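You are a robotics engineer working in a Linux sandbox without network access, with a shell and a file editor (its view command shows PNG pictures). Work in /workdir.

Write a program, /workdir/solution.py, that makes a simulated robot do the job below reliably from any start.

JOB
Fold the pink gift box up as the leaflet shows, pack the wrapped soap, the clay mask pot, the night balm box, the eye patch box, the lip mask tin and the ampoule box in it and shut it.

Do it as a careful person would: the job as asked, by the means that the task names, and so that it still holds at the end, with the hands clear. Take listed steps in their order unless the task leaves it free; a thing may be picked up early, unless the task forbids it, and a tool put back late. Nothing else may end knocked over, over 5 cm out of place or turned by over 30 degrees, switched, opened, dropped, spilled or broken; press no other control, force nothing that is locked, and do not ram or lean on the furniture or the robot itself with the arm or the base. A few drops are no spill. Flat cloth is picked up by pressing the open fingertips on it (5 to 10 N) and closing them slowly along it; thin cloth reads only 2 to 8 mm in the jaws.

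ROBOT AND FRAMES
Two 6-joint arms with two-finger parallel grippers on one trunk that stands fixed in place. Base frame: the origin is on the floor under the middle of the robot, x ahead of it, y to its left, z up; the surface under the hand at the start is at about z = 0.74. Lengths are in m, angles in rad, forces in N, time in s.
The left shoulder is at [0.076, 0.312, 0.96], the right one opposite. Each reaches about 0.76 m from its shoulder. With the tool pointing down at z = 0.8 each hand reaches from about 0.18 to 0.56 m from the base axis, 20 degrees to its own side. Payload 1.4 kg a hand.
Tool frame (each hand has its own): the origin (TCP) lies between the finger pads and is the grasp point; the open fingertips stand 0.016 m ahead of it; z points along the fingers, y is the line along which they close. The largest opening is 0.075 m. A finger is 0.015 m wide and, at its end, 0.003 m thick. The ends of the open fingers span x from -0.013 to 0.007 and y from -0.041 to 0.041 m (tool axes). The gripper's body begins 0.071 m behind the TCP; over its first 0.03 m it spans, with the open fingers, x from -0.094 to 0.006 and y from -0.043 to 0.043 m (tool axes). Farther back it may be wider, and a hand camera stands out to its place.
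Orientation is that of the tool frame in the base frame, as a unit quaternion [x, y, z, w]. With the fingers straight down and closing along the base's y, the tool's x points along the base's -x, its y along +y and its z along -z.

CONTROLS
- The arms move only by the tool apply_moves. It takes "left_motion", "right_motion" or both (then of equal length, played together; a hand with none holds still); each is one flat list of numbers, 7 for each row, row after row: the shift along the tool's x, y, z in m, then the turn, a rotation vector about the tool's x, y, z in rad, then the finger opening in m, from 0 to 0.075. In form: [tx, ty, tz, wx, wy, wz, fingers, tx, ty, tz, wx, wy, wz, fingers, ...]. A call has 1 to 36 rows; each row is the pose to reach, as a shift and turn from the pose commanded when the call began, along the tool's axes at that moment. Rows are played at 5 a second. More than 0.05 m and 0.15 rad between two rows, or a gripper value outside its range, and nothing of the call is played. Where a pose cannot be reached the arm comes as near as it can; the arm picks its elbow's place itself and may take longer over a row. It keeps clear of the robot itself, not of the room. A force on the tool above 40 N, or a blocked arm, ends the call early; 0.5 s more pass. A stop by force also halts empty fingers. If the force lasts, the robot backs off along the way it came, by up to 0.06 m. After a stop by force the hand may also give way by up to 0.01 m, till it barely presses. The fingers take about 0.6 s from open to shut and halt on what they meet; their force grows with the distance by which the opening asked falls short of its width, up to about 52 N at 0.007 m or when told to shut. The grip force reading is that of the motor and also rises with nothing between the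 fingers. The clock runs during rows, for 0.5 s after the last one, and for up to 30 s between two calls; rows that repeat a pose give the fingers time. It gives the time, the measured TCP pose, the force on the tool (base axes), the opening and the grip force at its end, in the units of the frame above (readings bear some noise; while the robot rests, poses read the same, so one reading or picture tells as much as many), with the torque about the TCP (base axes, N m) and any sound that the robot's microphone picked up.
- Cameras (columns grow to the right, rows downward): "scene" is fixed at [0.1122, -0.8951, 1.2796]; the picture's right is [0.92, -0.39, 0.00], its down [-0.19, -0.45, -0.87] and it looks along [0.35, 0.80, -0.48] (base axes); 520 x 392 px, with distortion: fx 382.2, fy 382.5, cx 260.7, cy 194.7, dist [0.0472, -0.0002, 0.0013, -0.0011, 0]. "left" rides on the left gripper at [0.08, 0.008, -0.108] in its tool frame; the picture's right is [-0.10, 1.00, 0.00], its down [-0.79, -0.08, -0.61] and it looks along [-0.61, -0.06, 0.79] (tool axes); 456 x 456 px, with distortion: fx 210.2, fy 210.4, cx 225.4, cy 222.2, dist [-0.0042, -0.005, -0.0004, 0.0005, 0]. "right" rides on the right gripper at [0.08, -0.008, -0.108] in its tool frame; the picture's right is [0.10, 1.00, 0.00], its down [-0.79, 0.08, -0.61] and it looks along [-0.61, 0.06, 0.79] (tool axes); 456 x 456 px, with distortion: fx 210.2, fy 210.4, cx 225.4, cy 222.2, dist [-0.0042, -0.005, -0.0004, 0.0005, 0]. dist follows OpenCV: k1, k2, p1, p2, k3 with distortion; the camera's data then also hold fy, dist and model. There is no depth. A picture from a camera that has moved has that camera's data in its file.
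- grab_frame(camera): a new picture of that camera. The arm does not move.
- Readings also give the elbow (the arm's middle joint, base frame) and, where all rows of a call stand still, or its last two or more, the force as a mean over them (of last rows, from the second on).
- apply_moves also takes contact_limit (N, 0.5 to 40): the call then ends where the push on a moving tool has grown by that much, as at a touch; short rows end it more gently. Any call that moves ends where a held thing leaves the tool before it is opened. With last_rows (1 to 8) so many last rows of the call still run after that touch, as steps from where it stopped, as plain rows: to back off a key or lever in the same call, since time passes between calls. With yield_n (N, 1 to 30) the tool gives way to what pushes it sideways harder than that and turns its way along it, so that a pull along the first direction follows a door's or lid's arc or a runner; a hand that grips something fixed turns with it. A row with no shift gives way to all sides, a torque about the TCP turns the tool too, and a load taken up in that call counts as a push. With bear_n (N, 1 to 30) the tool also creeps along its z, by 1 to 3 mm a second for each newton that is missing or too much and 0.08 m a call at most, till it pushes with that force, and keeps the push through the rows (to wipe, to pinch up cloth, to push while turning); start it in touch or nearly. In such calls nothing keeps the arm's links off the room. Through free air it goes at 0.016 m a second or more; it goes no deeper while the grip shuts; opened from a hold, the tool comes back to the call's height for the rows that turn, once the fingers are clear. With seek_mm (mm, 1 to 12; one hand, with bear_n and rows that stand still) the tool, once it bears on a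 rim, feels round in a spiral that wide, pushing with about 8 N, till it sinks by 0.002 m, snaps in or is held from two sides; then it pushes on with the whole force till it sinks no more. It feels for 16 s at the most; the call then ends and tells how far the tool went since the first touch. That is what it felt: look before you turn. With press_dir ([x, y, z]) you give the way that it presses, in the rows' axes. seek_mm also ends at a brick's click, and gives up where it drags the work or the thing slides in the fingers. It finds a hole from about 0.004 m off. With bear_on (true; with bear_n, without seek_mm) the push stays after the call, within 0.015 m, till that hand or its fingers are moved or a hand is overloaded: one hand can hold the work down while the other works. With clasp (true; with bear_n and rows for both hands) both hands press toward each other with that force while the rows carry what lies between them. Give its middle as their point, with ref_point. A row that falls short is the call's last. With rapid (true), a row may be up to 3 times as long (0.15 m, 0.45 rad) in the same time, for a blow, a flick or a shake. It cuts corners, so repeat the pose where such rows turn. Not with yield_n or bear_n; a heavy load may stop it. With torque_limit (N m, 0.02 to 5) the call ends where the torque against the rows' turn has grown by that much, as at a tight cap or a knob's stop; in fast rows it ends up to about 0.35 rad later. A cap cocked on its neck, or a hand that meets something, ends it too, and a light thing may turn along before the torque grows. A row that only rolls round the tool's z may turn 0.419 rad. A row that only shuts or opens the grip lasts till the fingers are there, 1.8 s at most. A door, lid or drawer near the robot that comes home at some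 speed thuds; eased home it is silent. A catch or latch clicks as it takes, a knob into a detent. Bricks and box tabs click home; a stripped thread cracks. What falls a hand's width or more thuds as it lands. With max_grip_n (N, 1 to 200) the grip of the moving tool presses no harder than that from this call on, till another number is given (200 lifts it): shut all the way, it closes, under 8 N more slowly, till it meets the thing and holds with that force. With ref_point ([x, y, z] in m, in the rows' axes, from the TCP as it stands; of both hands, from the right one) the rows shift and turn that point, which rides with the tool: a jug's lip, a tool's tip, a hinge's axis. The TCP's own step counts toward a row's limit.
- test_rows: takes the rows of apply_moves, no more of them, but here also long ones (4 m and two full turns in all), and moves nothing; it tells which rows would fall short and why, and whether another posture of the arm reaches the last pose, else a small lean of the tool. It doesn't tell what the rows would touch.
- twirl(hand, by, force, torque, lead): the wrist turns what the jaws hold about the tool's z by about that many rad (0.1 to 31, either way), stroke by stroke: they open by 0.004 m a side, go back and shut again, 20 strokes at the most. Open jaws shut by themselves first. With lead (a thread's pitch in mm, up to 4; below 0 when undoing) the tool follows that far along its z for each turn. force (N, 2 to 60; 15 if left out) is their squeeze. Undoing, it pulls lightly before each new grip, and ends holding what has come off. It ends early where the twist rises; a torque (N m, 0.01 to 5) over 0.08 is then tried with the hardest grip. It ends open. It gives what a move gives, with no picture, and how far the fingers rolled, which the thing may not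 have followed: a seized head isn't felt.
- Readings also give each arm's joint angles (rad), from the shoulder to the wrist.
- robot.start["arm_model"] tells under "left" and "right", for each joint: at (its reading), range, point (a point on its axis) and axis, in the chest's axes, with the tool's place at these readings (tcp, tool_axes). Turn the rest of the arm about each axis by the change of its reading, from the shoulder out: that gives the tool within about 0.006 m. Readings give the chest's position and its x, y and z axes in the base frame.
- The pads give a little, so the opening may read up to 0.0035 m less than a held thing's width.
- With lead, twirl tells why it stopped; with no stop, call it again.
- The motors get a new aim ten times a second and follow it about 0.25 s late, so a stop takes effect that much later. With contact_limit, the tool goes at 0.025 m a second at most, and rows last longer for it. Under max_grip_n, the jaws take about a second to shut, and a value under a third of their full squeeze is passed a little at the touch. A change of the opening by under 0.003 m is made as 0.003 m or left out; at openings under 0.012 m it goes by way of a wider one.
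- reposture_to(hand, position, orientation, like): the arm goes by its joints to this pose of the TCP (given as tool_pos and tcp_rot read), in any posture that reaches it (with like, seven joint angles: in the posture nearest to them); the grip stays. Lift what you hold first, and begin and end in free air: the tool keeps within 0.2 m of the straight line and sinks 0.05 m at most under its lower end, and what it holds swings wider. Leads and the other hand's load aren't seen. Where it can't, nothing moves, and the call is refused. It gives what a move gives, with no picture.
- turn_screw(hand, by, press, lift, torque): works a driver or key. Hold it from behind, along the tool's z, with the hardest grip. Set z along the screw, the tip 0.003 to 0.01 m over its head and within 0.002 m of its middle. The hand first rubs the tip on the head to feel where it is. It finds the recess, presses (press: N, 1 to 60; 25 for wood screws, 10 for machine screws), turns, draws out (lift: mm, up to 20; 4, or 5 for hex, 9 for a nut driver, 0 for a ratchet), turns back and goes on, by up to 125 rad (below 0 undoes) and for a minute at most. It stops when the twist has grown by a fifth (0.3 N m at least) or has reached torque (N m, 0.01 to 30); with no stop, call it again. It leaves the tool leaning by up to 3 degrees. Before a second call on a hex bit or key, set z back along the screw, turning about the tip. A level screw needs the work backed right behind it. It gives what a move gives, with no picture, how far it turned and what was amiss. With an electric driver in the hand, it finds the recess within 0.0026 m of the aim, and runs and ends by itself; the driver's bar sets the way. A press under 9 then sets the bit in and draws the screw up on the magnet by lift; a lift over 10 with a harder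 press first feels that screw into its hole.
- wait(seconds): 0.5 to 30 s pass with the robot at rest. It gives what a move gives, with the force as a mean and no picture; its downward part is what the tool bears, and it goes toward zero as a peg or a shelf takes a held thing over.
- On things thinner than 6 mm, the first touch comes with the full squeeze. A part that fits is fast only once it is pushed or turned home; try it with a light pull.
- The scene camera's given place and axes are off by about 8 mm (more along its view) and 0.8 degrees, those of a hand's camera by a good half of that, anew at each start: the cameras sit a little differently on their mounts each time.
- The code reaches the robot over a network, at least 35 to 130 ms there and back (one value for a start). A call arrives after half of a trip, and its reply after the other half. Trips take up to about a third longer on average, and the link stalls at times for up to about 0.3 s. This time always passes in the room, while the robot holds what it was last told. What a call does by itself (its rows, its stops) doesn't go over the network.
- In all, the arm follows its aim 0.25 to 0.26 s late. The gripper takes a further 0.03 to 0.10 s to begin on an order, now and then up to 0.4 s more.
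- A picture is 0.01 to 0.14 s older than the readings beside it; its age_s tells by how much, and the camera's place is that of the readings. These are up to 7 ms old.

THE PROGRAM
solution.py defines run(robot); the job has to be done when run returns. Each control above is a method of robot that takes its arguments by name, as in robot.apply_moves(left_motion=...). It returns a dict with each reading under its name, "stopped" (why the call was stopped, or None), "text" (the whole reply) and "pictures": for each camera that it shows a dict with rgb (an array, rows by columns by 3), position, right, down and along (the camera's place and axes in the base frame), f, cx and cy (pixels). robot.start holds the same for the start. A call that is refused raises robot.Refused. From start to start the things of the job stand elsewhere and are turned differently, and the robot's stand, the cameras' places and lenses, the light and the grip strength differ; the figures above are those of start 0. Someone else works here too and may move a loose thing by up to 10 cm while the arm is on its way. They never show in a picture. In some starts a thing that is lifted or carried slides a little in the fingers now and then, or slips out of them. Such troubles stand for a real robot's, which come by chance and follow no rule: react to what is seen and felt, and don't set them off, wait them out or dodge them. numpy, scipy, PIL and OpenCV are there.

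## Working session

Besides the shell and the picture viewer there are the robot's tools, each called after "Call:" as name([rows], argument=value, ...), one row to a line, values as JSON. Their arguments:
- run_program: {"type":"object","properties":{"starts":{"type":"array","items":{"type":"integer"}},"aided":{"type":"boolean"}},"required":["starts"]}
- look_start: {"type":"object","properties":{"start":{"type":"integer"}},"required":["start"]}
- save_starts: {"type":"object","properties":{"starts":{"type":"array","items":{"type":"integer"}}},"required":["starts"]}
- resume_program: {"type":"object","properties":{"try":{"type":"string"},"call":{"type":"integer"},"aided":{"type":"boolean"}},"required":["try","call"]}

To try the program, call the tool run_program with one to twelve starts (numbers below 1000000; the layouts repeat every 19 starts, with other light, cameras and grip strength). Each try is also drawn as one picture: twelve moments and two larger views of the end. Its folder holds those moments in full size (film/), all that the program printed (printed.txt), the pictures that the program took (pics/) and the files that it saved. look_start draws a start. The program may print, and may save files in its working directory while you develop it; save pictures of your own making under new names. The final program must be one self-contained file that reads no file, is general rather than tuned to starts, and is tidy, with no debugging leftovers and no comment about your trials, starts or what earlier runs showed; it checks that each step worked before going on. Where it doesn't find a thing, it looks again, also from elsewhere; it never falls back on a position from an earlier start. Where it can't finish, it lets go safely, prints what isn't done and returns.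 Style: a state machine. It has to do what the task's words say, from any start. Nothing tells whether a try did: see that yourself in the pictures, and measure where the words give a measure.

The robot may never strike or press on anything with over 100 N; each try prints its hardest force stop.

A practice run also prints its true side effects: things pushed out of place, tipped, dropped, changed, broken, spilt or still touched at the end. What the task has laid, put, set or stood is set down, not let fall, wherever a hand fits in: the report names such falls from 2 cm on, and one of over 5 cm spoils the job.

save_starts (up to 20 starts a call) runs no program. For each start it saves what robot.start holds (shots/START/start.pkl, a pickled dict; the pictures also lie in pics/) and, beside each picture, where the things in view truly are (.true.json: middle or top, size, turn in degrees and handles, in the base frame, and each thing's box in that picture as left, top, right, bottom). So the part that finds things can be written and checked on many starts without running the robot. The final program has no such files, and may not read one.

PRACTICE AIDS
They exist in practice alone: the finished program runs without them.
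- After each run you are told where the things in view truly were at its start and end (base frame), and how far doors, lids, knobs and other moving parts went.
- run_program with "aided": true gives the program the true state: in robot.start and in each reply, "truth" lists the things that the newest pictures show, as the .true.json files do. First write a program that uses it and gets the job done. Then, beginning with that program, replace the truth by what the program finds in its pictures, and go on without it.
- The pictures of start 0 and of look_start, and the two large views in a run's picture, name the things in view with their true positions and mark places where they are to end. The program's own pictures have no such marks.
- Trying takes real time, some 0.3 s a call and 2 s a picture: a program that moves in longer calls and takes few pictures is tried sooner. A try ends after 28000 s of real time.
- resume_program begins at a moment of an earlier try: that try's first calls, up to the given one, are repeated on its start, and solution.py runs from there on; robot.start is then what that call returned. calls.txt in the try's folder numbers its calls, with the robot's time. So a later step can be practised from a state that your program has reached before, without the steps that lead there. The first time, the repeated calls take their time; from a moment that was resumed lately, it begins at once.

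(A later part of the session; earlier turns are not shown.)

```bash
cd /workdir; cat dev/p8_wall.py
```

```text
# ---------------------------------------------------------------- the ears and the front wall

PITCHES = (0, 12, -12, 24, -24)


class Fork(Stroke):
    """The fingers straddle an ear from above, and the wrist rolls it round its crease."""
    LAST = 148

    def __init__(self, box, name, side, lean):
        wall = PANELS[name].parent
        self.first = math.degrees(box.folds[name])
        self.loose = Crease(box, name)
        self.held = Crease(box.folded({wall: math.radians(90 - lean)}), name)
        self.righting = -0.009 * (UP + Crease(box, wall).out)     # pulls the side upright
        self.side = side                # 1 with the camera towards the ear's tip
        self.expect(name, 0, 120)

    def pose(self, degrees, crease=None):
        crease = crease or self.held
        down = -self.held.axis * np.sign(self.held.axis[2])
        return tool_at(crease.at(0.035 + 0.008 * self.side, degrees),
                       axes(down, self.side * self.held.way(degrees)))

    def hover(self):
        return shifted(self.pose(self.first, self.loose), 0.07 * UP), 0.04

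    def poses(self):
        return [self.hover()[0], self.pose(self.first, self.loose), shifted(self.pose(85), 0.07 * UP),
                *map(self.pose, np.linspace(self.first, self.LAST, 4)[1:])]

    def play(self, arm):
        arm.move(self.pose(self.first, self.loose), step=0.02, hold=1)
        arm.settle(0.003)
        arm.move((self.pose(self.first), 0.012), step=0.004)
        arm.move(*map(self.pose, np.linspace(self.first, self.LAST, 18)), width=0.004, hold=6)
        arm.move(*map(self.pose, np.linspace(self.LAST, 85, 8)[1:]))
        arm.move(width=0, max_grip_n=5)
        arm.move(shifted(arm.goal, self.righting), step=0.004, hold=1)
        arm.move(width=0.025, max_grip_n=200)
        arm.move(shifted(arm.goal, 0.07 * UP))


def fork_ear(rig, name):
    return perform(rig, lambda box, *kind: Fork(box, name, *kind),
                   {(side, lean): 0.2 * lean for side in (1, -1) for lean in (5, 12)}, rig.holds())


class Squeeze(Stroke):
    """One finger backs a side from outside, and the other one lays its ear flat against it."""
    RADIUS = 0.034                      # of the place where the inner finger pushes

    def __init__(self, box, name, side, pitch):
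        self.crease = Crease(box.folded({PANELS[name].parent: math.pi / 2}), name)
        self.first = math.degrees(box.folds[name]) - 20
        self.axes = axes(-UP, -side * self.crease.out) @ turn([0, 1, 0], math.radians(pitch))
        top = np.array([0.007 if side > 0 else -0.021, 0.0, TIP[2] - 0.019])
        self.lead = -self.axes @ (top - TIP) @ self.crease.out     # of the edge that meets the ear
        self.expect(name, 50, 115)

    def pose(self, angle, outer=0.002):
        out, inner, _ = self.RADIUS * heading(angle)
        point = (self.crease.point + (out + self.lead * min(1, (180 - angle) / 45)) * self.crease.out
                 + (inner - outer) / 2 * self.crease.up + 0.005 * UP)
        return tool_at(point, self.axes), max(inner + outer, 0.0)

    def hover(self):
        T, width = self.pose(self.first, 0.014)
        return shifted(T, 0.075 * UP), width

    def path(self):
        return [self.pose(a, np.interp(a, [90, 120, 180], [0.01, 0.002, 0.0]))
                for a in np.linspace(self.first, 180, 14)]

    def poses(self):
        return [T for T, _ in [self.hover(), self.pose(self.first, 0.014)] + self.path()[::-6]]

    def play(self, arm):
        arm.move(self.pose(self.first, 0.014), step=0.025, hold=1)
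        arm.settle(0.003)
        arm.move(*self.path(), hold=5, max_grip_n=12)
        T, width = self.pose(65, 0.012)
        arm.move(*self.path()[:3:-1], (T, width), shifted(T, 0.075 * UP), max_grip_n=200)


def squeeze_ear(rig, name):
    return perform(rig, lambda box, *kind: Squeeze(box, name, *kind),
                   {(side, pitch): 0.1 * abs(pitch) + 3 * (side < 0) for side in (1, -1)
                    for pitch in (0, 15, -15, 28, -28)}, rig.holds())


def back_pins(rig):
    return rig.holds([("floor", -0.055)])


def scoop_inner(rig):
    return perform(rig, lambda box, *kind: Scoop(box, "inner", *kind), kinds_of((15, 7), PITCHES),
                   back_pins(rig))


def strip(wall, bend, radius):
    """A place on the inner wall, as (outward, up) from the front wall's crease, for an angle of
    the front wall and of the inner wall against it."""
    return (0.056 * heading(wall) + radius * heading(wall + bend))[:2]


class Lift(Stroke):
    """The fingers pinch the standing inner wall and draw the front wall up by it."""
    watched, outcomes = (0.0, 0.08), [choices(6.0, front=(0, 60), inner=(45, 100))]

    def __init__(self, box, side, lean, pitch):
        self.crease = Crease(box, "front", side * (0.012 + 0.0005 * pitch))
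        self.side, self.lean, self.pitch = side, lean, pitch
        self.wall = raised(box, "front")
        self.slant = min(self.wall + raised(box, "inner"), 90 + lean)

    def pose(self, wall, slant):
        out, up = strip(wall, slant - wall, 0.036)
        return tool_at(self.crease.point + out * self.crease.out + up * UP,
                       self.crease.grip(slant, self.side, self.pitch))

    def hover(self):
        return shifted(self.pose(self.wall, self.slant), 0.06 * UP), 0.04

    def path(self):
        return list(map(self.pose, np.linspace(self.wall, 66, 10),
                        np.linspace(self.slant, 90 + self.lean, 10)))

    def retreat(self):
        end = self.pose(38, 90 + self.lean)
        return [end, shifted(end, -0.045 * end[:3, 2])]

    def poses(self):
        return [self.hover()[0], *self.path()[::3], self.retreat()[1]]

    def play(self, arm):
        arm.move(self.path()[0], step=0.02, hold=1)
        arm.settle(0.003)
        arm.move(width=0, hold=2, max_grip_n=20)
        arm.move(*self.path(), hold=4)
        low, away = self.retreat()
        arm.move(low, step=0.012)
        arm.move(width=0.04, hold=1, max_grip_n=200)
        arm.move(away)


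def lift_front(rig):
    return perform(rig, Lift, kinds_of((25, 15, 6), PITCHES), back_pins(rig))


class Tuck(Stroke):
    """The open hand leans over the front wall. The outer finger raises the wall and backs it,
    while the inner one folds the inner wall down over the ears. Then the hand holds the double
    wall together, and the other one presses its ridge down till the tabs click into the floor."""
    LEAN = 45
    watched = (0.0, 0.05)
    outcomes = [[folds | {"top": 0.25} for folds in choices(7.0, front=(20, 90), inner=(50, 110))]
                + [dict.fromkeys(("front", "inner", "top"), math.pi / 2)]]

    def __init__(self, box, side, pitch, aside, hold_pitch):
        self.crease = Crease(box, "front", side * (0.012 + 0.0005 * pitch))
        self.side, self.pitch, self.first = side, pitch, raised(box, "front")
        crease = Crease(box, "front", aside)
        self.holding = tool_at(crease.point - 0.0024 * crease.out + 0.024 * UP,
                               crease.grip(90, side, hold_pitch))

    def pose(self, outer, lean, width):
        """With the outer fingertip at a place, as (outward, up) from the crease."""
        point = self.crease.point + outer[0] * self.crease.out + outer[1] * UP
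        return tool_at(point, self.crease.grip(90 - lean, self.side, self.pitch),
                       [0.0015, -self.side * width / 2, TIP[2]]), width

    def hover(self, height=0.09):
        out, up = strip(self.first, 0, 0)
        return self.pose((out + 0.016, max(up - 0.018, 0.011) + height), self.LEAN, OPEN)

    def raising(self):
        return [self.pose(0.043 * heading(wall) + [0.005, 0, 0], self.LEAN, OPEN)
                for wall in np.linspace(self.first, 90, 7)]

    def tucking(self, bend, off):
        inner = strip(90, bend, 0.032)
        outer = np.array([0.0, np.interp(bend, [60, 90, 120, 150], [0.043, 0.036, 0.03, 0.024])])
        lean = math.degrees(math.atan2(inner[1] - outer[1], outer[0] - inner[0]))
        return self.pose(outer + [off, 0], np.clip(lean, 0, self.LEAN),
                         float(np.linalg.norm(inner - outer)))

    def poses(self):
        return [T for T, _ in (self.hover(), self.hover(0), self.raising()[-1], self.tucking(110, 0),
                               self.tucking(165, 0))] + [shifted(self.holding, 0.06 * UP), self.holding]

    def fold(self, arm, off):
        """Close on the two walls, and give way again if the inner one sticks."""
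        for bend in (85, 100, 115, 130, 145, 160, 180):
            arm.move(self.tucking(bend, off), step=0.008, max_grip_n=20)
            if arm.get("gripper_width") > arm.width + 0.009:
                arm.move(self.tucking(90, off), self.tucking(70, off), step=0.008)
                return False
        return True

    def latch(self, arm, press):
        rig, other = arm.rig, arm.other
        arm.move(self.holding, width=0.014, step=0.015, hold=1, max_grip_n=200)
        arm.settle(0.002)
        arm.move(width=0, hold=2, max_grip_n=10)
        other.lift_off()
        rig.join(other, rig.place @ press.poses[1], press.width)
        rig.heard = ""
        for aside in (0.0, 0.005, -0.005):
            T = shifted(rig.place @ press.poses[0], aside * self.crease.out)
            with contextlib.suppress(Halt):
                other.bear(T, carry(T, TIP), 30.0)
                arm.move(width=0.012, hold=2, max_grip_n=200)
            arm.move(width=0, hold=2, max_grip_n=10)
            other.lift_off()
            if "click" in rig.heard:
                break

    def play(self, arm, press):
        arm.move(self.hover(0), step=0.02, hold=1)
        arm.settle(0.002)
        arm.move(*self.raising(), hold=1)
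        if any(self.fold(arm, off) for off in (0.004, 0.002, 0.0, -0.002)):
            arm.move(width=0, hold=2, max_grip_n=40)
            self.latch(arm, press)
            arm.move(width=0.04, hold=2, max_grip_n=200)
            arm.move(shifted(arm.goal, 0.06 * UP))
        else:
            arm.move(*self.raising()[::-1], self.hover(0), self.hover(), max_grip_n=200)


def ridge_presses(rig):
    """The ways to press on the front wall's ridge, with the fingertips staggered across it."""
    found = []
    for u, across, half, pitch in itertools.product(
            (-0.075, -0.05, 0.05, 0.075), (20, 35, 50, -20, -35, -50), (90, 270), (0, 15, -15)):
        T = tool_at([u, 0.071, TABLE + 0.056], upright(half + across, pitch))
        found += [Way(arm, [T, shifted(T, 0.045 * UP)], 0.1 * abs(pitch), beside=slice(-1, None),
                      width=0.008 / abs(heading(across)[1]) - PAD) for arm in rig.arms.values()]
    return found


def tuck_front(rig):
    return perform(rig, Tuck, {(side, pitch, aside, held): 0.1 * abs(pitch) + 0.03 * abs(held)
                               for side in (1, -1) for pitch in PITCHES for aside in (0.06, -0.06)
                               for held in (0, 25 * side * np.sign(-aside))},
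                   back_pins(rig), ridge_presses(rig))


# ---------------------------------------------------------------- the lid

class Hoist(Stroke):
    """The fingers pinch a wing, which turns between them, and raise the lid and the back wall."""
    watched, outcomes = (0.0, -0.08), [choices(5.0, back=(0, 70), lid=(-10, 20))]

    def __init__(self, box, wing, pitch, last):
        self.box, self.wing, sign = box, wing, PANELS[wing].out[0]
        self.first, self.last = raised(box, "back"), last
        self.spot = [sign * 0.1235, -0.2405, 0.0]
        self.axes = (box.frame()[:3, :3] @ turn([0, 1, 0], sign * (math.pi / 2 - box.folds[wing]))
                     @ upright(-90, pitch))

    def pose(self, back, lift=0.0):
        T = self.box.folded({"back": math.radians(back)}).frames()[self.wing]
        return tool_at(carry(T, self.spot) + lift * UP, self.axes, [0.001, 0.0, 0.009])

    def hover(self):
        return self.pose(self.first, 0.07), 0.04

    def poses(self):
        return [self.hover()[0], self.pose(self.first), self.pose(40, 0.055), self.pose(self.last)]

    def play(self, arm):
        arm.move(self.pose(self.first, 0.03), hold=1)
        arm.settle()
        arm.move(self.pose(self.first), step=0.015, hold=1)
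        arm.move(width=0, hold=2, max_grip_n=4)
        arm.move(*[self.pose(a, 0.005) for a in np.linspace(self.first, self.last, 18)], hold=3)
        arm.move(*[self.pose(a, 0.005) for a in np.linspace(self.last, 40, 9)])
        arm.move(width=0.016, hold=1, max_grip_n=200)
        arm.move(shifted(arm.goal, -0.05 * self.axes[:, 2]))


def hoist_back(rig):
    return perform(rig, Hoist, {(wing, pitch, last): 0.1 * abs(pitch) + 0.25 * (82 - last)
                                for wing in ("far wing", "near wing") for pitch in (0, 12, -12, 22)
                                for last in (82, 72, 62)},
                   rig.holds([("floor", 0.02), ("floor", 0.04)], [{"back": math.radians(78)}]),
                   arms=[rig.right])


class Nudge:
    """The shut fingers lean over the front wall and push the lid's flap in."""

    def __init__(self, box, side, pitch):
        self.crease, self.side = Crease(box, "front"), side
        self.axes = self.crease.grip(60, side, pitch)

    def at(self, v, z):
        return tool_at(self.crease.point + (v - 0.0745) * self.crease.out + z * UP, self.axes,
                       [0.0015, self.side * PAD, TIP[2]])

    def on(self, gape, fold, clear=0.0):
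        """For the angle by which the lid is still open, and that of the flap."""
        v, z, _ = (0.142 * heading(gape) + 0.029 * heading(gape - fold)
                   + clear * heading(gape - fold + 90) + [-0.0765, 0.052, 0.0])
        return self.at(v, z)

    def poses(self):
        return [self.on(30, 48, 0.04), self.at(0.061, 0.06), self.at(0.12, 0.1)]


class Shut(Stroke):
    """The shut fingers get behind the lid's end and carry it over. Then they go astride its hinge:
    one backs the back wall, and the other lowers the lid while the other hand pushes the flap in."""
    LEAN = 35
    watched = (0.0, -0.03)
    outcomes = [choices(5.0, back=(20, 90), lid=(0, 95)), choices(5.0, flap=(10, 95))]

    def __init__(self, box, side, pitch):
        self.crease, self.side, self.pitch = Crease(box, "back"), side, pitch
        self.back, self.first = raised(box, "back"), raised(box, "back") + raised(box, "lid")

    def behind(self, slant, clear=0.0):
        """For an angle of the lid over the table behind the box."""
        back = np.interp(slant, [self.first, max(98, self.first + 20)], [self.back, 90])
        edge = self.crease.at(0.052, back) + 0.142 * self.crease.way(slant)
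        depth, along = np.interp(slant, [60, 100], [0.012, 0.025]), max(slant, 90 - self.LEAN)
        return tool_at(edge - depth * self.crease.way(along)
                       + (0.003 + clear) * self.crease.way(along - 90),
                       self.crease.grip(90 - self.LEAN, self.side, self.pitch))

    def astride(self, gape, ahead=0.048, lean=38, width=0.06):
        """For the angle by which the lid is still open, with the front fingertip on it."""
        point = (self.crease.point - ahead * self.crease.out
                 + (0.0528 + ahead * math.tan(math.radians(gape))) * UP)
        return tool_at(point, self.crease.grip(90 - lean, self.side, self.pitch),
                       [0.0015, self.side * width / 2, TIP[2]]), width

    def hover(self):
        T = self.behind(self.first, 0.022)
        return shifted(T, -0.07 * T[:3, 2]), 0.0

    def poses(self):
        return [self.hover()[0], self.behind(self.first, 0.022), self.behind(max(self.first, 100)),
                self.astride(34, 0.092, 24, 0)[0], *(self.astride(gape)[0] for gape in (55, 30, -10))]

    def play(self, arm, aid):
        rig, other = arm.rig, arm.other
        arm.move(self.behind(self.first, 0.022), step=0.025, hold=1)
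        arm.settle(0.003)
        arm.move(*map(self.behind, np.arange(self.first, max(135, self.first + 1), 4)))
        arm.move(self.astride(34, 0.092, 24, 0), self.astride(30, 0.044, 22, OPEN),
                 self.astride(30, 0.044, 38, OPEN), self.astride(30), step=0.008, hold=1)
        rig.estimate.assume("back", math.radians(89), 0.04)
        rig.estimate.assume("lid", math.radians(58), 0.1)
        rig.estimate.loosen(0.15, "flap")
        rig.join(other, Nudge(rig.box, *aid.kind).poses()[0], 0.0)
        for _ in range(2):
            rig.glance(other)
            self.crease = Crease(rig.box, "back")
            arm.move(self.astride(30), hold=1)
            arm.settle()
        self.close(arm, Nudge(rig.box, *aid.kind))

    def close(self, arm, nudge):
        other = arm.other
        other.move(nudge.on(30, 48, 0.02), hold=1)
        other.settle()
        other.move(*[nudge.on(30, fold) for fold in (55, 70, 85, 97)], step=0.008, hold=1)
        other.settle()
        for gape, z in ((24, 0.079), (18, 0.068), (13, 0.06)):
            arm.move(self.astride(gape))
            other.move(nudge.at(0.061, z), step=0.008, hold=1)
            other.settle(0.002)
        arm.move(self.astride(6), hold=1)
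        other.move(nudge.at(0.09, 0.075), nudge.at(0.12, 0.1), step=0.015)
        free = arm.get("force")[2]
        for gape in (0, -5, -10, -15):
            arm.move(self.astride(gape), step=0.004, hold=1)
            if arm.get("force")[2] > max(free, 3) + 6:
                break
        arm.move(self.astride(0, width=0.07), self.astride(55, width=0.07), step=0.015)


def shut_lid(rig):
    kinds = {(side, pitch): 0.1 * abs(pitch) for side in (1, -1) for pitch in (0, -15, -28)}
    nudges = [Way(rig.left, Nudge(rig.model, side, pitch).poses(), 0.1 * abs(pitch),
                  kind=(side, pitch), beside=slice(-2, None))
              for side in (1, -1) for pitch in (0, 15, -15, 28, -28)]
    return perform(rig, Shut, kinds, aids=nudges, arms=[rig.right])
```

```bash
cd /workdir; cat dev/p9_pack.py dev/p9z_job.py dev/x_dev.py
```

```text
# ---------------------------------------------------------------- packing

PINCH = np.array([-0.001, 0.0, 0.009])  # where the pads hold a thing, tool frame
CARRY = 0.075                           # height at which things are carried


class Item:
    """A thing to pack: its size and its place in the box in mm, and where it was last seen, as
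    the pose of the middle of its bottom."""

    def __init__(self, name, size, is_round, slot):
        self.name, self.size, self.is_round = name, np.array(size) / 1000, is_round
        self.slot, self.place = np.array([*slot, 0]) / 1000 + (TABLE + CARD) * UP, None
        corners = np.array([[1, 1, 0], [-1, 1, 0], [-1, -1, 0], [1, -1, 0]])
        ring = ([heading(a) for a in range(0, 360, 12)] if is_round
                else np.linspace(corners, np.roll(corners, 1, 0), 10).reshape(-1, 3))
        self.rim = (np.array(ring) / 2 + UP) * self.size

    def slots(self):
        """The ways that it may lie in the box at the origin, with its length along v."""
        step = 15 if self.is_round else 90 if self.size[0] == self.size[1] else 180
        return np.array([pose(turn(UP, math.radians(a)), self.slot) for a in range(90, 450, step)])

    def grips(self, arms):
        """The ways to take it from above; far off, the hand leans and takes its near end."""
        found = []
        for degrees in range(0, 360, 15 if self.is_round else 90):
            for pitch, near in ((0, 0), (10, 0), (20, 0), (30, 0), (37, 0), (40, 0.01), (43, 0.014)):
                if not (near and self.is_round):
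                    width = self.size[int(degrees % 180 == 0)]
                    T = tool_at(near * heading(degrees) + (0.014 + 0.0001 * pitch) * UP,
                                upright(degrees, pitch), PINCH)
                    over = shifted(T, (CARRY - 0.005) * UP + 0.0005 * pitch * heading(degrees))
                    found += [Way(arm, [T, over], 0.05 * pitch + 50 * width, width=width)
                              for arm in arms]
        return found


def crowding(grip, T, points, play):
    """What speaks against a grip on a thing at some place, with points of other things round it."""
    poses = [blend(*(T @ grip.poses), t) for t in (0.0, 0.25, 0.5, 1.0)]
    near = [touches(poses, width, points, margin) for margin in (0.0, 0.003, 0.006)
            for width in [min(grip.width + play, OPEN)]]
    return np.inf if near[0] else 3.0 * near[1] + 1.0 * near[2]


def plan_carry(rig, item, items):
    """A grip and a goal for a thing: its place in the box or, if no one grip does for that, a
    place on the table from where it can be taken again."""
    rims = np.vstack([rig.box.rims()] + [carry(other.place, other.rim) for other in items
                                         if other is not item and other.place is not None])
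    grips, slots = item.grips(rig.arms.values()), rig.place @ item.slots()
    takes = {grip: grip.price(item.place) + crowding(grip, item.place, rims, 0.016)
             for grip in grips if grip.reached(item.place[None], 0.0)[0]}
    takes = {grip: cost for grip, cost in takes.items() if cost < np.inf}

    def puts(grips):
        found = [(crowding(grip, T, rims, 0.004), grip, T)
                 for grip in grips for T in slots[grip.reached(slots, 0.003)]]
        return [put for put in found if put[0] < np.inf]
    direct = puts(takes)
    if direct:
        return min(direct, key=lambda put: put[0] + takes[put[1]])[1:] + (True,)
    later = {grip for cost, grip, _ in puts(grips[:14] if item.is_round else grips)}
    if item.is_round:
        later = [grip for grip in grips if any(
            grip.arm is other.arm and grip.cost == other.cost for other in later)]
    spots = rig.room.spots(rims)
    spots = spots[np.any([grip.reached(spots, 0.012) for grip in later], 0)] if later else spots[:0]
    spots = spots[np.argsort(np.linalg.norm(spots[:, :2, 3] - [rig.box.x, rig.box.y + 0.1], axis=1))]
    for grip in sorted(takes, key=takes.get):
        for T in spots[grip.reached(spots, 0.008)]:
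            if crowding(grip, T, rims, 0.03) == 0:
                return grip, T, False
    raise Trouble(f"the {item.name} can't be brought to the box")


def take(rig, item, grip):
    arm, (T, over) = grip.arm, item.place @ grip.poses
    arm.move(blend(T, over, 0.35), width=min(grip.width + 0.02, OPEN), step=0.025, hold=1)
    arm.settle()
    arm.move(T, step=0.012, hold=1)
    arm.move(width=0, hold=2, max_grip_n=10)
    arm.move(blend(T, over, 0.3), over, step=0.02)


def put(rig, grip, goal):
    arm, (T, over) = grip.arm, goal @ grip.poses
    rig.reach(arm, over, 0.0)
    arm.move(blend(T, over, 0.4), step=0.025, hold=1)
    arm.settle()
    arm.move(T, step=0.012, hold=1)
    arm.move(width=grip.width + 0.005, hold=2, max_grip_n=200)
    arm.move(blend(T, over, 0.3), over, step=0.02)


def goods():
    return [Item("lip mask tin", (42, 42, 18), True, (0, 31)),
            Item("eye patch box", (56, 44, 20), False, (54, -31)),
            Item("clay mask pot", (46, 46, 22), True, (-55, 31)),
            Item("wrapped soap", (60, 42, 22), False, (-54, -31)),
            Item("night balm box", (46, 46, 22), False, (55, 31)),
            Item("ampoule box", (60, 34, 18), False, (0, -31))]


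# ---------------------------------------------------------------- the job

SIDES = ("near", "far")
EARS = [f"{side} {end} ear" for end in ("front", "back") for side in SIDES]


class Job:
    """The state machine. Each state judges by what was last seen whether its part is done. If it
    is, it names the next state; if not, it makes one stroke, whose outcome is looked at."""

    STATES = (("find the box", "survey", 4),        # its part, its method, its turns at most
              ("raise the sides", "sides", 30),
              ("fold the ears in", "ears", 24),
              ("fold the front wall over", "front_wall", 30),
              ("fold the lid's wings and flap", "lid_tabs", 40),
              ("raise the back wall", "back_wall", 5),
              ("pack the goods", "pack", 30),
              ("shut the lid", "shut", 6))

    def __init__(self, robot):
        self.rig, self.items = Rig(robot), goods()
        self.waiting, self.turns = list(self.STATES), 0

    def run(self):
        while self.waiting and self.turns <= self.waiting[0][2]:
            self.take_turn()
        self.rig.let_go()
        left = ", ".join(part for part, _, _ in self.waiting)
        print(f"Not done: {left}." if left else "The box is packed and shut.")

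    def take_turn(self):
        part, state, _ = self.waiting[0]
        try:
            self.rig.review()
            if getattr(self, state)():
                self.waiting, self.turns = self.waiting[1:], 0
                return
        except Trouble as trouble:
            print(f"{part}: {trouble}")
            self.rig.let_go()
        self.turns += 1

    def angle(self, name):
        return raised(self.rig.box, name)

    @staticmethod
    def need(made):
        if not made:
            raise Trouble("there is no room for the next stroke")

    def survey(self):
        rig = self.rig
        for hand in HANDS:                  # the fingers show how each camera sits
            rig.view(hand)
        view = rig.view("scene")
        if not rig.estimate.find(view):
            raise Trouble("the box isn't in sight")
        rig.estimate.update([view])
        rig.look(rig.right)
        view.correct(rig.estimate.mean[ERRORS["scene"]])
        rig.room = Room(view, rig.box)
        return True

    def sides(self):
        for name in SIDES:
            if self.angle(name) < 78:
                return self.need(scoop_side(self.rig, name) if self.angle(name) > 11
                                 else claw_up(self.rig, name))
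        return True

    def ears(self):
        for name in EARS:
            if self.angle(name) < 68:
                return self.need(fork_ear(self.rig, name))
            if "back" in name and self.angle(name) < 87:
                return self.need(squeeze_ear(self.rig, name))
        return True

    def front_wall(self):
        wall, bend = self.angle("front"), self.angle("inner")
        if wall > 80 and bend > 165:
            return True
        return self.need(tuck_front(self.rig) if wall > 20 and bend > 50
                         else lift_front(self.rig) if bend > 70
                         else scoop_inner(self.rig) if bend > 11
                         else claw_up(self.rig, "inner"))

    def lid_tabs(self):
        for name, least, lasts in (("near wing", 87, (136, 126, 116)),
                                   ("far wing", 87, (136, 126, 116)), ("flap", 35, (96,))):
            angle = self.angle(name)
            if angle < least:
                return self.need(clamp_down(self.rig, name) if angle > 55
                                 else angle > 14 and swing_up(self.rig, name, *lasts)
                                 or claw_up(self.rig, name))
        return True

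    def back_wall(self):
        return self.angle("back") + self.angle("lid") > 12 or self.need(hoist_back(self.rig))

    def pack(self):
        return True

    def shut(self):
        return self.angle("back") + self.angle("lid") > 172 or self.need(shut_lid(self.rig))


def run(robot):
    Job(robot).run()


# ---- development harness
import pickle, os, copy, time, io, inspect, traceback
np.set_printoptions(linewidth=220,suppress=True,precision=3)
INRUN='runs' in os.getcwd()
LOG=open('log.txt','w') if INRUN else None
NAMES={'right side':'near','left side':'far','front wall':'front','wall top':'top','inner wall':'inner','back wall':'back','lid':'lid','lid flap':'flap','right lid wing':'near wing','left lid wing':'far wing','right front ear':'near front ear','left front ear':'far front ear','right back ear':'near back ear','left back ear':'far back ear'}
ITEMS=['wrapped soap','clay mask pot','night balm box','eye patch box','lip mask tin','ampoule box']
CHEAT=False; RESUME=None; UNTIL=None; MAXT=3000; MAXFAIL=4
class D:
    n=0; log={}; T={}; fresh=[]; tag=''; prints=0; fails=0
class Enough(Exception): pass
def say(*a): print(f'#{D.n}',*a,file=LOG,flush=True)
def print(*a,**k):
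    import builtins
    if 'file' not in k and INRUN: say('PRINT',*a); D.prints+=1
    else: builtins.print(*a,**k)
_call=Rig.call
def _note(rig,r):
    if r.get('truth'): D.fresh=[t['name'].replace('pink gift box ','') for t in r['truth']]
    for t in r.get('truth') or []: D.T[t['name'].replace('pink gift box ','')]=t
    D.log[D.n]=dict(last={k:v for k,v in rig.reading.items() if k not in('pictures','truth','arm_model')},T=dict(D.T),fresh=list(D.fresh),pics=dict(r.get('pictures') or {}),tag=D.tag,aim={h:a.aim for h,a in rig.arms.items()},mem={'tag':D.tag})
def _logged(rig,name,**kw):
    if rig.reading['time']>MAXT: raise Enough('time')
    r=_call(rig,name,**kw); D.n+=1; _note(rig,r)
    if name not in('grab_frame','test_rows'):
        f=inspect.currentframe().f_back; who=[]
        while f and len(who)<2:
            if f.f_code.co_name not in('move','call','main','run','<module>','<genexpr>','_perform') and not (f.f_code.co_name=='play' and isinstance(f.f_locals.get('self'),Arm)): who.append(f.f_code.co_name)
            f=f.f_back
        for h in HANDS:
            if h+'_motion' in kw: st(rig.arms[h],'  '+'<'.join(who))
    if name=='apply_moves' and 'out of reach' in r['text']: say('SHORT',[x for x in r['text'].split('\n') if 'out of reach' in x][0][55:])
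    if r.get('stopped'): say('STOP',r['stopped'][:110])
    if r.get('heard'): say('SOUND',r['heard'])
    return r
Rig.call=_logged
def truebox():
    b=D.T['pink gift box']; return Box(b['centre'][0],b['centre'][1],np.radians((b['yaw']+360)%360-180),{v:np.radians(D.T[k]['now']) for k,v in NAMES.items() if k in D.T})
def short(n): return ''.join(w[0] if i or ' ' in n else w for i,w in enumerate(n.split()))
def truth():
    if 'pink gift box' not in D.T: return ''
    b=D.T['pink gift box']
    return f"[{b['centre'][0]*1000:.0f} {b['centre'][1]*1000:.0f} {(b['centre'][2]-0.741)*1000:.0f} y{(b['yaw']+360)%360-180:.0f} t{b['tilt']}] "+' '.join(f"{short(v)}={D.T[k]['now']:.0f}" for k,v in NAMES.items() if k in D.fresh and abs(D.T[k]['now'])>0.7)
def st(arm,tag=''):
    T=arm.tool(); say(tag,arm.hand[0],'tip',((carry(T,TIP)-[0,0,TABLE])*1000).round().astype(int),'err',((carry(T,TIP)-carry(arm.goal,TIP))*1000).round().astype(int),f"w {arm.get('gripper_width')*1000:.1f} g {arm.get('grip_force'):.0f} F",np.round(arm.get('force')).astype(int),truth())
class _P(pickle.Pickler):
    def persistent_id(s,o): return o.__name__ if isinstance(o,type) and globals().get(o.__name__) is o and o.__module__==__name__ else None
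class _U(pickle.Unpickler):
    def persistent_load(s,i): return globals()[i]
def Pick(o):
    f=io.BytesIO(); _P(f).dump(o); return f.getvalue()
def Unpick(b): return _U(io.BytesIO(b)).load()
def snap(job):
    rig=job.rig; robot=rig.robot; keep=rig.reading; rig.robot=None
    rig.reading={k:v for k,v in keep.items() if k not in('pictures','truth')}
    D.log[D.n]['state']=Pick(job); rig.robot=robot; rig.reading=keep
_turn=Job.take_turn
def _take_turn(job):
    if UNTIL and job.waiting[0][1]==UNTIL: raise Enough('until')
    snap(job); D.tag=job.waiting[0][1]; say('TURN',D.tag,job.turns,f"t={job.rig.reading['time']:.0f}"); before=D.prints; _turn(job)
    D.fails=D.fails+1 if D.prints>before else 0
    if D.fails>=MAXFAIL: raise Enough('troubles')
Job.take_turn=_take_turn
_perform0=perform
def _perform(rig,plan,kinds,*a,**k):
    def told(box,*kind):
        s=plan(box,*kind)
        if box.x!=0: say('STROKE',type(s).__name__,[n for n in PANELS if hasattr(s,'outcomes') and n in s.outcomes[0][0]],kind)
        return s
    t=time.time(); ok=_perform0(rig,told,kinds,*a,**k)
    if not ok: say('NOROOM',f'{time.time()-t:.0f}s')
    return ok
perform=_perform
_slide=Rig.slide
def _logged_slide(rig,goal):
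    say('SLIDE','by %.0f %.0f %.0f'%tuple((goal-rig.estimate.mean[:3])*[1000,1000,57.3]),'haul' if rig.handles() else 'drag'); _slide(rig,goal)
Rig.slide=_logged_slide
def main(job): job.run()
def run(robot):
    if RESUME:
        L=pickle.load(open(f'/workdir/runs/{RESUME[0]}/log.pkl','rb')); D.n=RESUME[1]; e=L[D.n]; D.T=dict(e['T']); D.fresh=e['fresh']
        D.log={0:L[0],D.n:e}; job=Unpick(e['state']); job.rig.robot=robot; job.waiting=list(Job.STATES[-len(job.waiting):]); del L
    else:
        job=Job(robot); _note(job.rig,robot.start); D.log[0]['start']={k:v for k,v in robot.start.items() if k!='pictures'}
    try: main(job)
    except (Trouble,Enough) as e: say('END',repr(e))
    except Exception: say('CRASH',traceback.format_exc())
    finally: say('FIN',f"t={job.rig.reading['time']:.0f}",truth()); pickle.dump(D.log,open('log.pkl','wb'))
_update=Estimate.update
def _logged_update(E,views,groups=()):
    before=Pick((E,[(v.camera,v.given,v.pivot,v.gain,np.packbits(v.free>0)) for v in views],list(groups))); t=time.time()
    mean0,cov0=E.mean.copy(),E.cov.copy()
    ok=_update(E,views,groups); D.log[D.n].setdefault('updates',[]).append(before); o=''
    if 'pink gift box' in D.T:
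        b=truebox(); c=carry(E.box.frame(),[0,0.002,0]); o=f"err {np.array([(c[0]-b.x)*1000,(c[1]-b.y)*1000,np.degrees(E.mean[2]-b.yaw)]).round(1)} "
        o+=' '.join(f"{short(v)} {E.angle(v):.0f}/{D.T[k]['now']:.0f}{'' if k in D.fresh else '?'}" if k in D.T else f"{short(v)} {E.angle(v):.0f}/-" for k,v in NAMES.items() if abs(E.angle(v))>2.5 or abs(D.T.get(k,{}).get('now',0))>2.5)
    else: o=' '.join(f"{short(v)} {E.angle(v):.0f}" for v in NAMES.values() if abs(E.angle(v))>2.5)
    bad=False
    if 'pink gift box' in D.T and D.n>0:
        wrong=[v for k,v in NAMES.items() if k in D.fresh and v not in('top','inner') and abs(E.angle(v)-D.T[k]['now'])>10]
        bad=not ok or wrong or np.hypot(c[0]-b.x,c[1]-b.y)>0.013 or ('inner wall' in D.fresh and abs(E.angle('top')+E.angle('inner')-np.degrees(b.folds['top']+b.folds['inner']))>14)
    say('GLANCE' if inspect.currentframe().f_back.f_code.co_name=='glance' else 'LOOK','BAD' if bad else 'good',ok,f'{E.agreement:.2f} at {E.mean[0]:.3f} {E.mean[1]:.3f} {np.degrees(E.mean[2]):.0f}',o,f'{time.time()-t:.1f}s')
    if bad and CHEAT:
        E.mean,E.cov=mean0,cov0
        c=carry(b.frame(),[0,-0.002,0]); E.place(Box(c[0],c[1],b.yaw),0.003)
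        for k,v in NAMES.items():
            if k in D.fresh: E.assume(v,np.radians(D.T[k]['now']),0.03)
        return True
    return ok
Estimate.update=_logged_update
def tv(*names):
    inv={v:k for k,v in NAMES.items()}
    return ' '.join(f"{short(n)}={D.T[inv[n]]['now']:.1f}{'' if inv[n] in D.fresh else '?'}" for n in names if inv[n] in D.T)
def local(arm):
    return (carry(inverse(truebox().frame()),carry(arm.tool(),TIP))*1000+[0,2,0]).round().astype(int)
```

```bash
cd /workdir; dev/seq.sh 072; cat dev/seq.sh | head -30; cat dev/at.sh
```

```text
072_start0 |#0 t=0 |#6 t=3 Cla:near=22 Sco:near=88 > Cla:far=16 Sco:far=88 |#111 t=156 For:nfe=80 > For:ffe=79 For:nbe=78 Squ:nbe=93 > For:fbe=80 Squ:fbe=93 |#287 t=488 Cla:inne=0 Cla:inne=16 Sco:inne=90 > Lif:fron=28,67 > Tuc:fron=34,-0,84 Tuc:fron=52,29,84 > Tuc:fron=52,42,72 > Tuc:fron ~click=90,88,91 |#690 t=1060 > Cla:nw=0 Cla:nw=11 >*2 Pin:nw <#769 the right hand was stopped: stopped in row>=40 > Pin:nw <#798 the right hand was stopped: stopped in row>=41 > Pin:nw=68 Cla:nw=69 Cla:nw=74 Cla:nw <#881 the right hand was stopped: stopped in row>=76 > Cla:nw=92 Cla:fw=30 Pin:fw=70 Cla:fw=94 Cla:flap=27 Cla:fw=94 Pin:flap=46 |#1027 t=1547 Hoi:back=20,-1 |#1054 t=1593*2 Shu:back <#1067 the box isn't where it was>=22,-1! > Shu:back <#1109 the box isn't where it was> #1112 END Enough('time')
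072_start1 |#0 t=0 |#6 t=3 > Cla:near=19 Sco:near=92 > Cla:far=5 Cla:far=25 Sco:far=87 |#148 t=196 > For:nfe=79 > For:ffe=80 For:nbe=80 Squ:nbe=93 For:fbe=81 Squ:fbe=94 |#322 t=527 Cla:inne=0 Cla:inne=17 Sco:inne=90 > Lif:fron=28,66 > Tuc:fron=34,-1,83 > Tuc:fron=38,-0,84*2 > Tuc:fron=38,-0,84 > Tuc:fron=41,-1,84 > Tuc:fron=43,-1,85! >*2 Tuc:fron=41,-0,84 > Tuc:fron=43,-1,84 > Tuc:fron=43,-1,85 > Tuc:fron=39,-0,84 > Tuc:fron=38,0,84 >*2 Tuc:fron=41,0,84 > Tuc:fron=39,0,84 > Tuc:fron=36,1,83 > Tuc:fron=37,1,85 > Tuc:fron #1057 END Enough('time')
072_start2 |#0 t=0 |#6 t=3 >*3 #41 CRASH Traceback
072_start3 |#0 t=0 |#6 t=2 Cla:near=5 Cla:near=25 Sco:near=88 Cla:far=8 Cla:far=23 Sco:far=88 |#136 t=182 > For:nfe=77 For:ffe=79 For:nbe=78 Squ:nbe=92 > For:fbe=80 Squ:fbe=93 |#316 t=504 Cla:inne=0 Cla:inne=19 Sco:inne=90 > Lif:fron=28,67 > Tuc:fron=34,-0,84 Tuc:fron=36,-1,85 > Tuc:fron=35,-0,84 > Tuc:fron=38,-0,85 > Tuc:fron=41,-1,85 > Tuc:fron=41,-0,85 > Tuc:fron=42,-0,85 > Tuc:fron=37,0,84 > Tuc:fron=38,0,85 > Tuc:fron=41,0,85 > Tuc:fron=45,-1,85 > Tuc:fron=45,-0,85 > Tuc:fron=45,-1,86 > Tuc:fron=43,-0,85 > Tuc:fron=42,-0,85 >*2 Tuc:fron=43,-0,85 >*3 Tuc:fron=43,-0,85 >*2 #1128 END Enough('time')
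072_start4 |#0 t=0 |#6 t=3 > Cla:near=24 Sco:near=90 Cla:far=19 Sco:far=86 |#113 t=161 > For:nfe=79 For:ffe <#154 the left hand was stopped: stopped in row >=-5 > For:ffe=80 For:nbe=79 Squ:nbe=92 > For:fbe=79 Squ:fbe=79 Squ:fbe=93 |#327 t=573 Cla:inne <#340 the right hand was stopped: stopped in row>=1 Cla:inne <#367 the right hand was stopped: stopped in row>=7 Cla:inne=8 > Cla:inne=9 > Cla:inne=28 > Sco:inne=90 Lif:fron=26,69! > Tuc:fron=32,-0,81 Tuc:fron=31,0,86 > Tuc:fron=32,1,87 >*2 Tuc:fron=36,0,86 > Tuc:fron=34,1,87 > Tuc:fron=35,1,88 > Tuc:fron=38,-0,86 > Tuc:fron=39,0,87 > Tuc:fron=42,-0,87 > Tuc:fron=41,0,87 > Tuc:fron=42,-0,87 > Tuc:fron=44,-0,87 > Tuc:fron=46,-1,88 > #1045 END Enough('time')
072_start6 |#0 t=0 |#6 t=2 > Cla:near=0 > Cla:near=5 Cla:near=21 > Sco:near=90 Cla:far=14 > Sco:far=89 |#188 t=250 > For:nfe=80 > For:ffe=81 For:nbe=78 Squ:nbe=93 > For:fbe=80 Squ:fbe=95 |#374 t=595 Cla:inne=0 Cla:inne=1 Cla:inne=14 Sco:inne=90 > Lif:fron=28,66 > Tuc:fron=36,-0,83 Tuc:fron=39,-1,84 Tuc:fron=40,-0,84 > Tuc:fron=41,-0,84 > Tuc:fron=41,-1,84 > Tuc:fron=42,-1,84 > Tuc:fron=42,-1,84 > Tuc:fron=42,-1,84 > Tuc:fron=43,-1,84 >*2 Tuc:fron=43,-0,84 > Tuc:fron=43,-1,84 > Tuc:fron=43,-1,84 > Tuc:fron=42,-1,84 > Tuc:fron=44,-1,84 > Tuc:fron=44,-1,84 > Tuc:fron #1113 END Enough('time')
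072_start7 |#0 t=0 |#6 t=5 > Cla:near=20 Sco:near=87 > Cla:far=18 > Sco:far=88 |#133 t=186 > For:nfe=78 For:ffe=80 For:nbe=78 Squ:nbe=92 > For:fbe=80 Squ:fbe=93 |#301 t=500 Cla:inne=0 Cla:inne=3 Cla:inne=20 Sco:inne=90 > Lif:fron=28,67 > Tuc:fron=33,-0,85 > Tuc:fron=37,-0,84 Tuc:fron=39,-0,85 > Tuc:fron=40,-0,86 > Tuc:fron=42,-1,86 > Tuc:fron=40,-0,85 > Tuc:fron=42,-1,85 > Tuc:fron=43,-0,86 > Tuc:fron=43,-1,86 >*2 Tuc:fron=43,-0,86 > Tuc:fron=44,-1,86 > Tuc:fron ~click=90,88,91 |#940 t=1436 Cla:nw=0*2 > Cla:nw=3 > Cla:nw=23 > Pin:nw=64 Cla:nw=94 > Cla:fw=27 Pin:fw=70 Cla:fw=87 Cla:flap #1142 END Enough('time')
072_start8 |#0 t=0 |#6 t=4 >*4 Cla:near=18 > Sco:near=20! Sco:near <#135 the box isn't where it was>=19 > Sco:near <#166 the left hand was stopped: stopped in row >=19 > Sco:near <#194 the left hand was stopped: stopped in row >=19 > Sco:near=19 > Sco:near=19 > Sco:near=90 > Cla:far=5 > Cla:far=27 Sco:far <#395 the left hand was stopped: stopped in row >=27 > Sco:far <#421 the left hand was stopped: stopped in row >=27 Sco:far ~thud, <#451 the box isn't where it was>=27! <#476 the box isn't seen as expected> <#499 the box isn't seen as expected> #506 END Enough('troubles')
#!/bin/bash
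# seq.sh RUN : one line per start: strokes with the true outcome
python3 - "$1" <<'PY'
import sys,glob,re
for d in sorted(glob.glob('/workdir/runs/'+sys.argv[1]+'*')):
    o=[];cur=None
    for l in open(d+'/log.txt'):
        w=l.split()
        if len(w)<2 or not w[0].startswith('#'): continue
        if w[1]=='STROKE':
            m=re.match(r"\S+ STROKE (\w+) \[(.*?)\]",l); names=[''.join(x[0] for x in n.split()) if ' ' in n else n for n in re.findall(r"'(.*?)'",m[2])]
            if cur is None: cur=(m[1],names); o.append(m[1][:3]+':'+names[0][:4])
        elif w[1]=='LOOK' and cur:
            v=[re.search(r' '+n+r' (\S+)',l) for n in cur[1]]; o[-1]+='='+','.join(x[1].split('/')[-1].strip('?') if x else '0' for x in v)+('!' if w[2]=='BAD' else ''); cur=None
        elif w[1]=='SLIDE': o.append('>')
        elif w[1]=='TURN' and w[3]=='0': o.append(f'|{w[0]} {w[4]}')
        elif w[1]=='PRINT': o.append('<'+w[0]+' '+l.split(': ',1)[-1].strip()[:42]+'>')
        elif w[1] in('CRASH','END','NOROOM'): o.append(' '.join(w[:3]))
        elif w[1]=='SOUND': o.append('~'+w[2][:5])
    r=[]
    for x in o:
        if r and r[-1][0]==x: r[-1][1]+=1
        else: r.append([x,1])
    print(d.split('/')[-1],' '.join(x+(f'*{n}' if n>1 else '') for x,n in r))
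PY
#!/bin/bash
# at.sh RUN FROM TO [regex]: the log between two calls
awk -v a=$2 -v b=$3 '{n=substr($1,2)+0} n>=a&&n<=b' /workdir/runs/$1/log.txt | sed -e 's/np\.\(int\|float\)64//g' -e 's/<perform//; s/<play//; s/ tip / /; s/\[ */[/g; s/  */ /g' -e 's/(the readings.*//' | grep -E "${4:-.}" | cut -c1-${W:-150}
```

```bash
cd /workdir; grep -n "STROKE Tuck" runs/072_start0/log.txt | cut -c1-120; n=$(grep "STROKE Tuck" runs/072_start0/log.txt | tail -1 | cut -d' ' -f1 | tr -d '#'); W=175 dev/at.sh 072_start0 $n 690 | sed -e 's/near=.*fbe=[0-9]*//' | head -70
```

```text
417:#401 STROKE Tuck ['front', 'top', 'inner'] (-1, -12, -0.06, np.float64(-25.0))
427:#411 STROKE Tuck ['front', 'top', 'inner'] (-1, -12, -0.06, np.float64(-25.0))
446:#429 STROKE Tuck ['front', 'top', 'inner'] (-1, -12, -0.06, np.float64(-25.0))
455:#438 STROKE Tuck ['front', 'top', 'inner'] (-1, -12, -0.06, np.float64(-25.0))
550:#536 STROKE Tuck ['front', 'top', 'inner'] (-1, 0, -0.06, np.float64(-25.0))
558:#544 STROKE Tuck ['front', 'top', 'inner'] (-1, 0, -0.06, np.float64(-25.0))
640:#631 STROKE Tuck ['front', 'top', 'inner'] (-1, -12, -0.06, np.float64(-25.0))
651:#642 STROKE Tuck ['front', 'top', 'inner'] (-1, -12, -0.06, np.float64(-25.0))
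#642 GLANCE good True 0.51 at 0.408 -0.126 -16 err [-0.6 0.5 -0. ] near 92/89 far 91/88 front 51/52 top 20/42 inner 93/72 fw 3/1? nfe 78/87? ffe 78/87? nbe 92/92 fbe 92/92 0.1
#642 STROKE Tuck ['front', 'top', 'inner'] (-1, -12, -0.06, (-25.0))
#643 play l [432 -32 52] err [1 -2 -2] w 74.9 g 0 F [0 -1 2] [409 -125 0 y-16 t0] front=52 top=42 inner=72 nfe=87 ffe=87 nbe=92 fbe=92
#644 settle l [430 -31 49] err [-1 -1 -4] w 74.9 g 0 F [3 -2 2] [409 -125 0 y-16 t0] front=52 top=42 inner=72 nfe=87 ffe=87 nbe=92 fbe=92
#645 settle l [431 -30 50] err [0 0 -3] w 74.9 g 0 F [2 -1 -2] [409 -125 0 y-16 t0] front=52 top=42 inner=72 nfe=87 ffe=87 nbe=92 fbe=92
#646 play l [416 -71 68] err [-2 3 -3] w 74.9 g 0 F [-1 2 -1] [409 -125 0 y-16 t0] front=76 top=41 inner=71 nfe=89 ffe=89 nbe=92 fbe=92
#647 fold l [421 -66 53] err [1 -1 4] w 52.0 g 0 F [-3 2 2] [409 -126 0 y-16 t0] front=74 top=41 inner=71 nfe=88 ffe=88 nbe=92 fbe=92
#648 fold l [419 -59 49] err [-2 5 -6] w 40.3 g 1 F [4 -1 -3] [409 -126 0 y-16 t0] front=73 top=41 inner=71 nfe=88 ffe=88 nbe=92 fbe=92
#649 fold l [418 -68 51] err [-2 -1 2] w 40.3 g 0 F [-2 2 0] [409 -126 0 y-16 t0] front=86 top=41 inner=71 nfe=89 ffe=89 nbe=92 fbe=92
#650 fold l [420 -66 47] err [0 0 4] w 36.4 g 1 F [-6 5 2] [409 -126 0 y-16 t0] front=83 top=41 inner=71 nfe=89 ffe=89 nbe=92 fbe=92
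#651 fold l [422 -65 41] err [1 0 3] w 30.4 g 0 F [-6 4 0] [409 -126 0 y-16 t0] front=83 top=44 inner=76 nfe=89 ffe=89 nbe=92 fbe=92
#652 fold l [422 -66 37] err [0 -2 4] w 26.5 g 0 F [-7 6 2] [409 -126 0 y-16 t0] front=86 top=48 inner=84 nfe=89 ffe=89 nbe=92 fbe=92
#653 fold l [423 -62 33] err [1 -2 4] w 19.5 g 3 F [-6 4 2] [409 -126 0 y-16 t0] front=88 top=54 inner=98 nfe=90 ffe=90 nbe=92 fbe=92
#654 fold l [424 -60 30] err [1 -3 4] w 9.9 g 7 F [-5 5 2] [409 -126 0 y-16 t0] front=90 top=60 inner=111 nfe=90 ffe=90 nbe=92 fbe=92
#655 fold l [425 -57 30] err [0 -5 5] w 6.0 g 21 F [6 -5 4] [409 -126 0 y-16 t0] front=90 top=66 inner=114 nfe=90 ffe=90 nbe=92 fbe=92
#656 play l [426 -56 30] err [2 -5 5] w 5.7 g 52 F [-6 4 2] [409 -126 0 y-16 t0] front=90 top=66 inner=114 nfe=90 ffe=90 nbe=92 fbe=92
#657 latch l [365 -40 23] err [-5 0 -2] w 13.8 g 0 F [4 -5 -2] [409 -125 0 y-16 t0] 
#658 settle<latch l [370 -42 26] err [0 -2 1] w 13.8 g 0 F [-4 1 0] [409 -125 0 y-16 t0] 
#659 latch l [371 -40 26] err [1 0 1] w 6.0 g 12 F [-3 0 0] [409 -125 0 y-16 t0] 
#660 lift_off<latch r [393 -184 16] err [2 1 1] w 0.0 g 36 F [1 1 -4] [409 -125 1 y-16 t0] 
#661 rise<join r [399 -183 103] err [7 1 3] w 0.0 g 36 F [0 0 -1] [409 -125 1 y-16 t0] 
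#662 travel<join r [376 -244 178] err [2 -2 -2] w 20.0 g 0 F [0 0 -3] [409 -125 1 y-16 t0] near=88 far=88 front=90 top=62 inner=118 nfe=90 ffe=90 nbe=92
#663 travel<join r [484 -135 183] err [2 1 2] w 20.0 g 0 F [-7 -2 -2] [409 -125 1 y-16 t1] near=88 far=88 front=90 top=62 inner=118 nfe=90 ffe=90 nbe=92
#664 travel<join r [497 -78 102] err [-3 1 1] w 20.0 g 0 F [-8 -4 0] [409 -125 1 y-16 t1] near=88 far=88 front=90 top=62 inner=118 nfe=90 ffe=90 nbe=92
#665 touch<bear r [497 -78 70] err [-3 0 3] w 20.0 g 0 F [0 -1 2] [409 -125 1 y-16 t1] near=88 far=88 front=90 top=62 inner=118 nfe=90 ffe=90 nbe=92
#666 settle<touch r [499 -79 66] err [0 0 -1] w 20.0 g 0 F [-8 -4 0] [410 -125 1 y-16 t1] near=88 far=88 front=90 top=62 inner=118 nfe=90 ffe=90 nbe=92
#667 touch<bear r [499 -79 58] err [0 0 1] w 20.0 g 0 F [0 0 2] [410 -125 1 y-16 t1] near=88 far=88 front=90 top=62 inner=118 nfe=90 ffe=90 nbe=92
#668 touch<bear r [500 -78 56] err [0 1 1] w 20.0 g 0 F [-7 -4 2] [409 -125 1 y-16 t1] near=88 far=88 front=90 top=62 inner=118 nfe=90 ffe=90 nbe=92
#669 touch<bear r [500 -78 55] err [0 1 2] w 20.0 g 0 F [-3 -1 6] [409 -125 1 y-16 t1] near=88 far=88 front=90 top=62 inner=118 nfe=90 ffe=90 nbe=92
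#670 bear<latch r [493 -84 42] err [13 28 22] w 20.0 g 0 F [-2 -1 28] [409 -125 0 y-16 t0] near=89 far=89 front=90 top=89 inner=92 nfe=90 ffe=90 nbe=92
#670 SOUND click, click
#671 latch l [372 -40 26] err [2 1 1] w 12.5 g 0 F [-2 3 0] [409 -125 0 y-16 t0] near=89 far=89 front=90 top=89 inner=92 nfe=90 ffe=90 nbe=92
#672 latch l [372 -40 26] err [2 1 1] w 6.0 g 24 F [2 -1 0] [409 -125 0 y-16 t0] near=89 far=89 front=90 top=90 inner=91 nfe=90 ffe=90 nbe=92
#673 lift_off<latch r [495 -82 57] err [1 2 0] w 20.0 g 0 F [-3 -2 -1] [410 -125 0 y-16 t0] 
#674 play l [372 -40 26] err [2 0 2] w 40.0 g 0 F [-1 2 0] [410 -125 0 y-16 t0] 
#675 play l [377 -45 85] err [7 -4 1] w 40.0 g 0 F [1 0 -2] [410 -125 0 y-16 t0] 
#676 lift_off<unpin r [494 -82 69] err [0 0 -3] w 20.0 g 0 F [1 0 -2] [410 -125 0 y-16 t0] 
#677 unpin r [496 -81 134] err [2 1 -3] w 20.0 g 0 F [0 1 -3] [410 -125 0 y-16 t0] near=89 far=89 front=90 top=88 inner=91 nfe=90 ffe=90 nbe=92
#677 TURN front_wall 8 t=1044
#679 back_out<withdraw l [370 -41 119] err [6 -2 0] w 40.0 g 0 F [0 0 -3] [410 -125 0 y-16 t0] near=89 far=89 front=90 top=88 inner=91 nfe=90 ffe=90 nbe=92
#681 back_out<withdraw r [468 -110 142] err [-5 -1 -2] w 20.0 g 0 F [6 3 1] [410 -125 0 y-16 t0] 
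#683 back_out<withdraw l [359 -4 127] err [3 2 0] w 40.0 g 0 F [3 -4 0] [410 -125 0 y-16 t0] 
#685 back_out<withdraw r [470 -145 142] err [-3 0 -2] w 20.0 g 0 F [6 1 0] [410 -125 0 y-16 t0] 
#686 travel<fly l [266 381 193] err [6 1 -7] w 74.9 g 0 F [-1 -2 -2] [410 -125 0 y-16 t0] far=89 front=90 top=88 inner=91 ffe=90 nbe=92 fbe=92
#687 travel<fly r [259 -380 200] err [-1 0 0] w 74.9 g 0 F [4 0 1] [410 -125 0 y-16 t0] 
#688 travel<fly l [396 -35 130] err [-1 1 -3] w 74.9 g 0 F [-5 4 0] [410 -125 0 y-16 t0] near=89 far=89 front=90 top=88 inner=91 nfe=90 ffe=90 nbe=92
#690 LOOK good True 0.51 at 0.409 -0.128 -16 err [-0.4 -0.8 -0.5] near 89/89 far 92/89 front 89/90 top 92/88 inner 92/91 fw 3/1? nfe 86/90 ffe 84/90 nbe 92/92 fbe 93/92? 0.9s
#690 TURN lid_tabs 0 t=1060
#690 SLIDE by 60 0 0 haul
```

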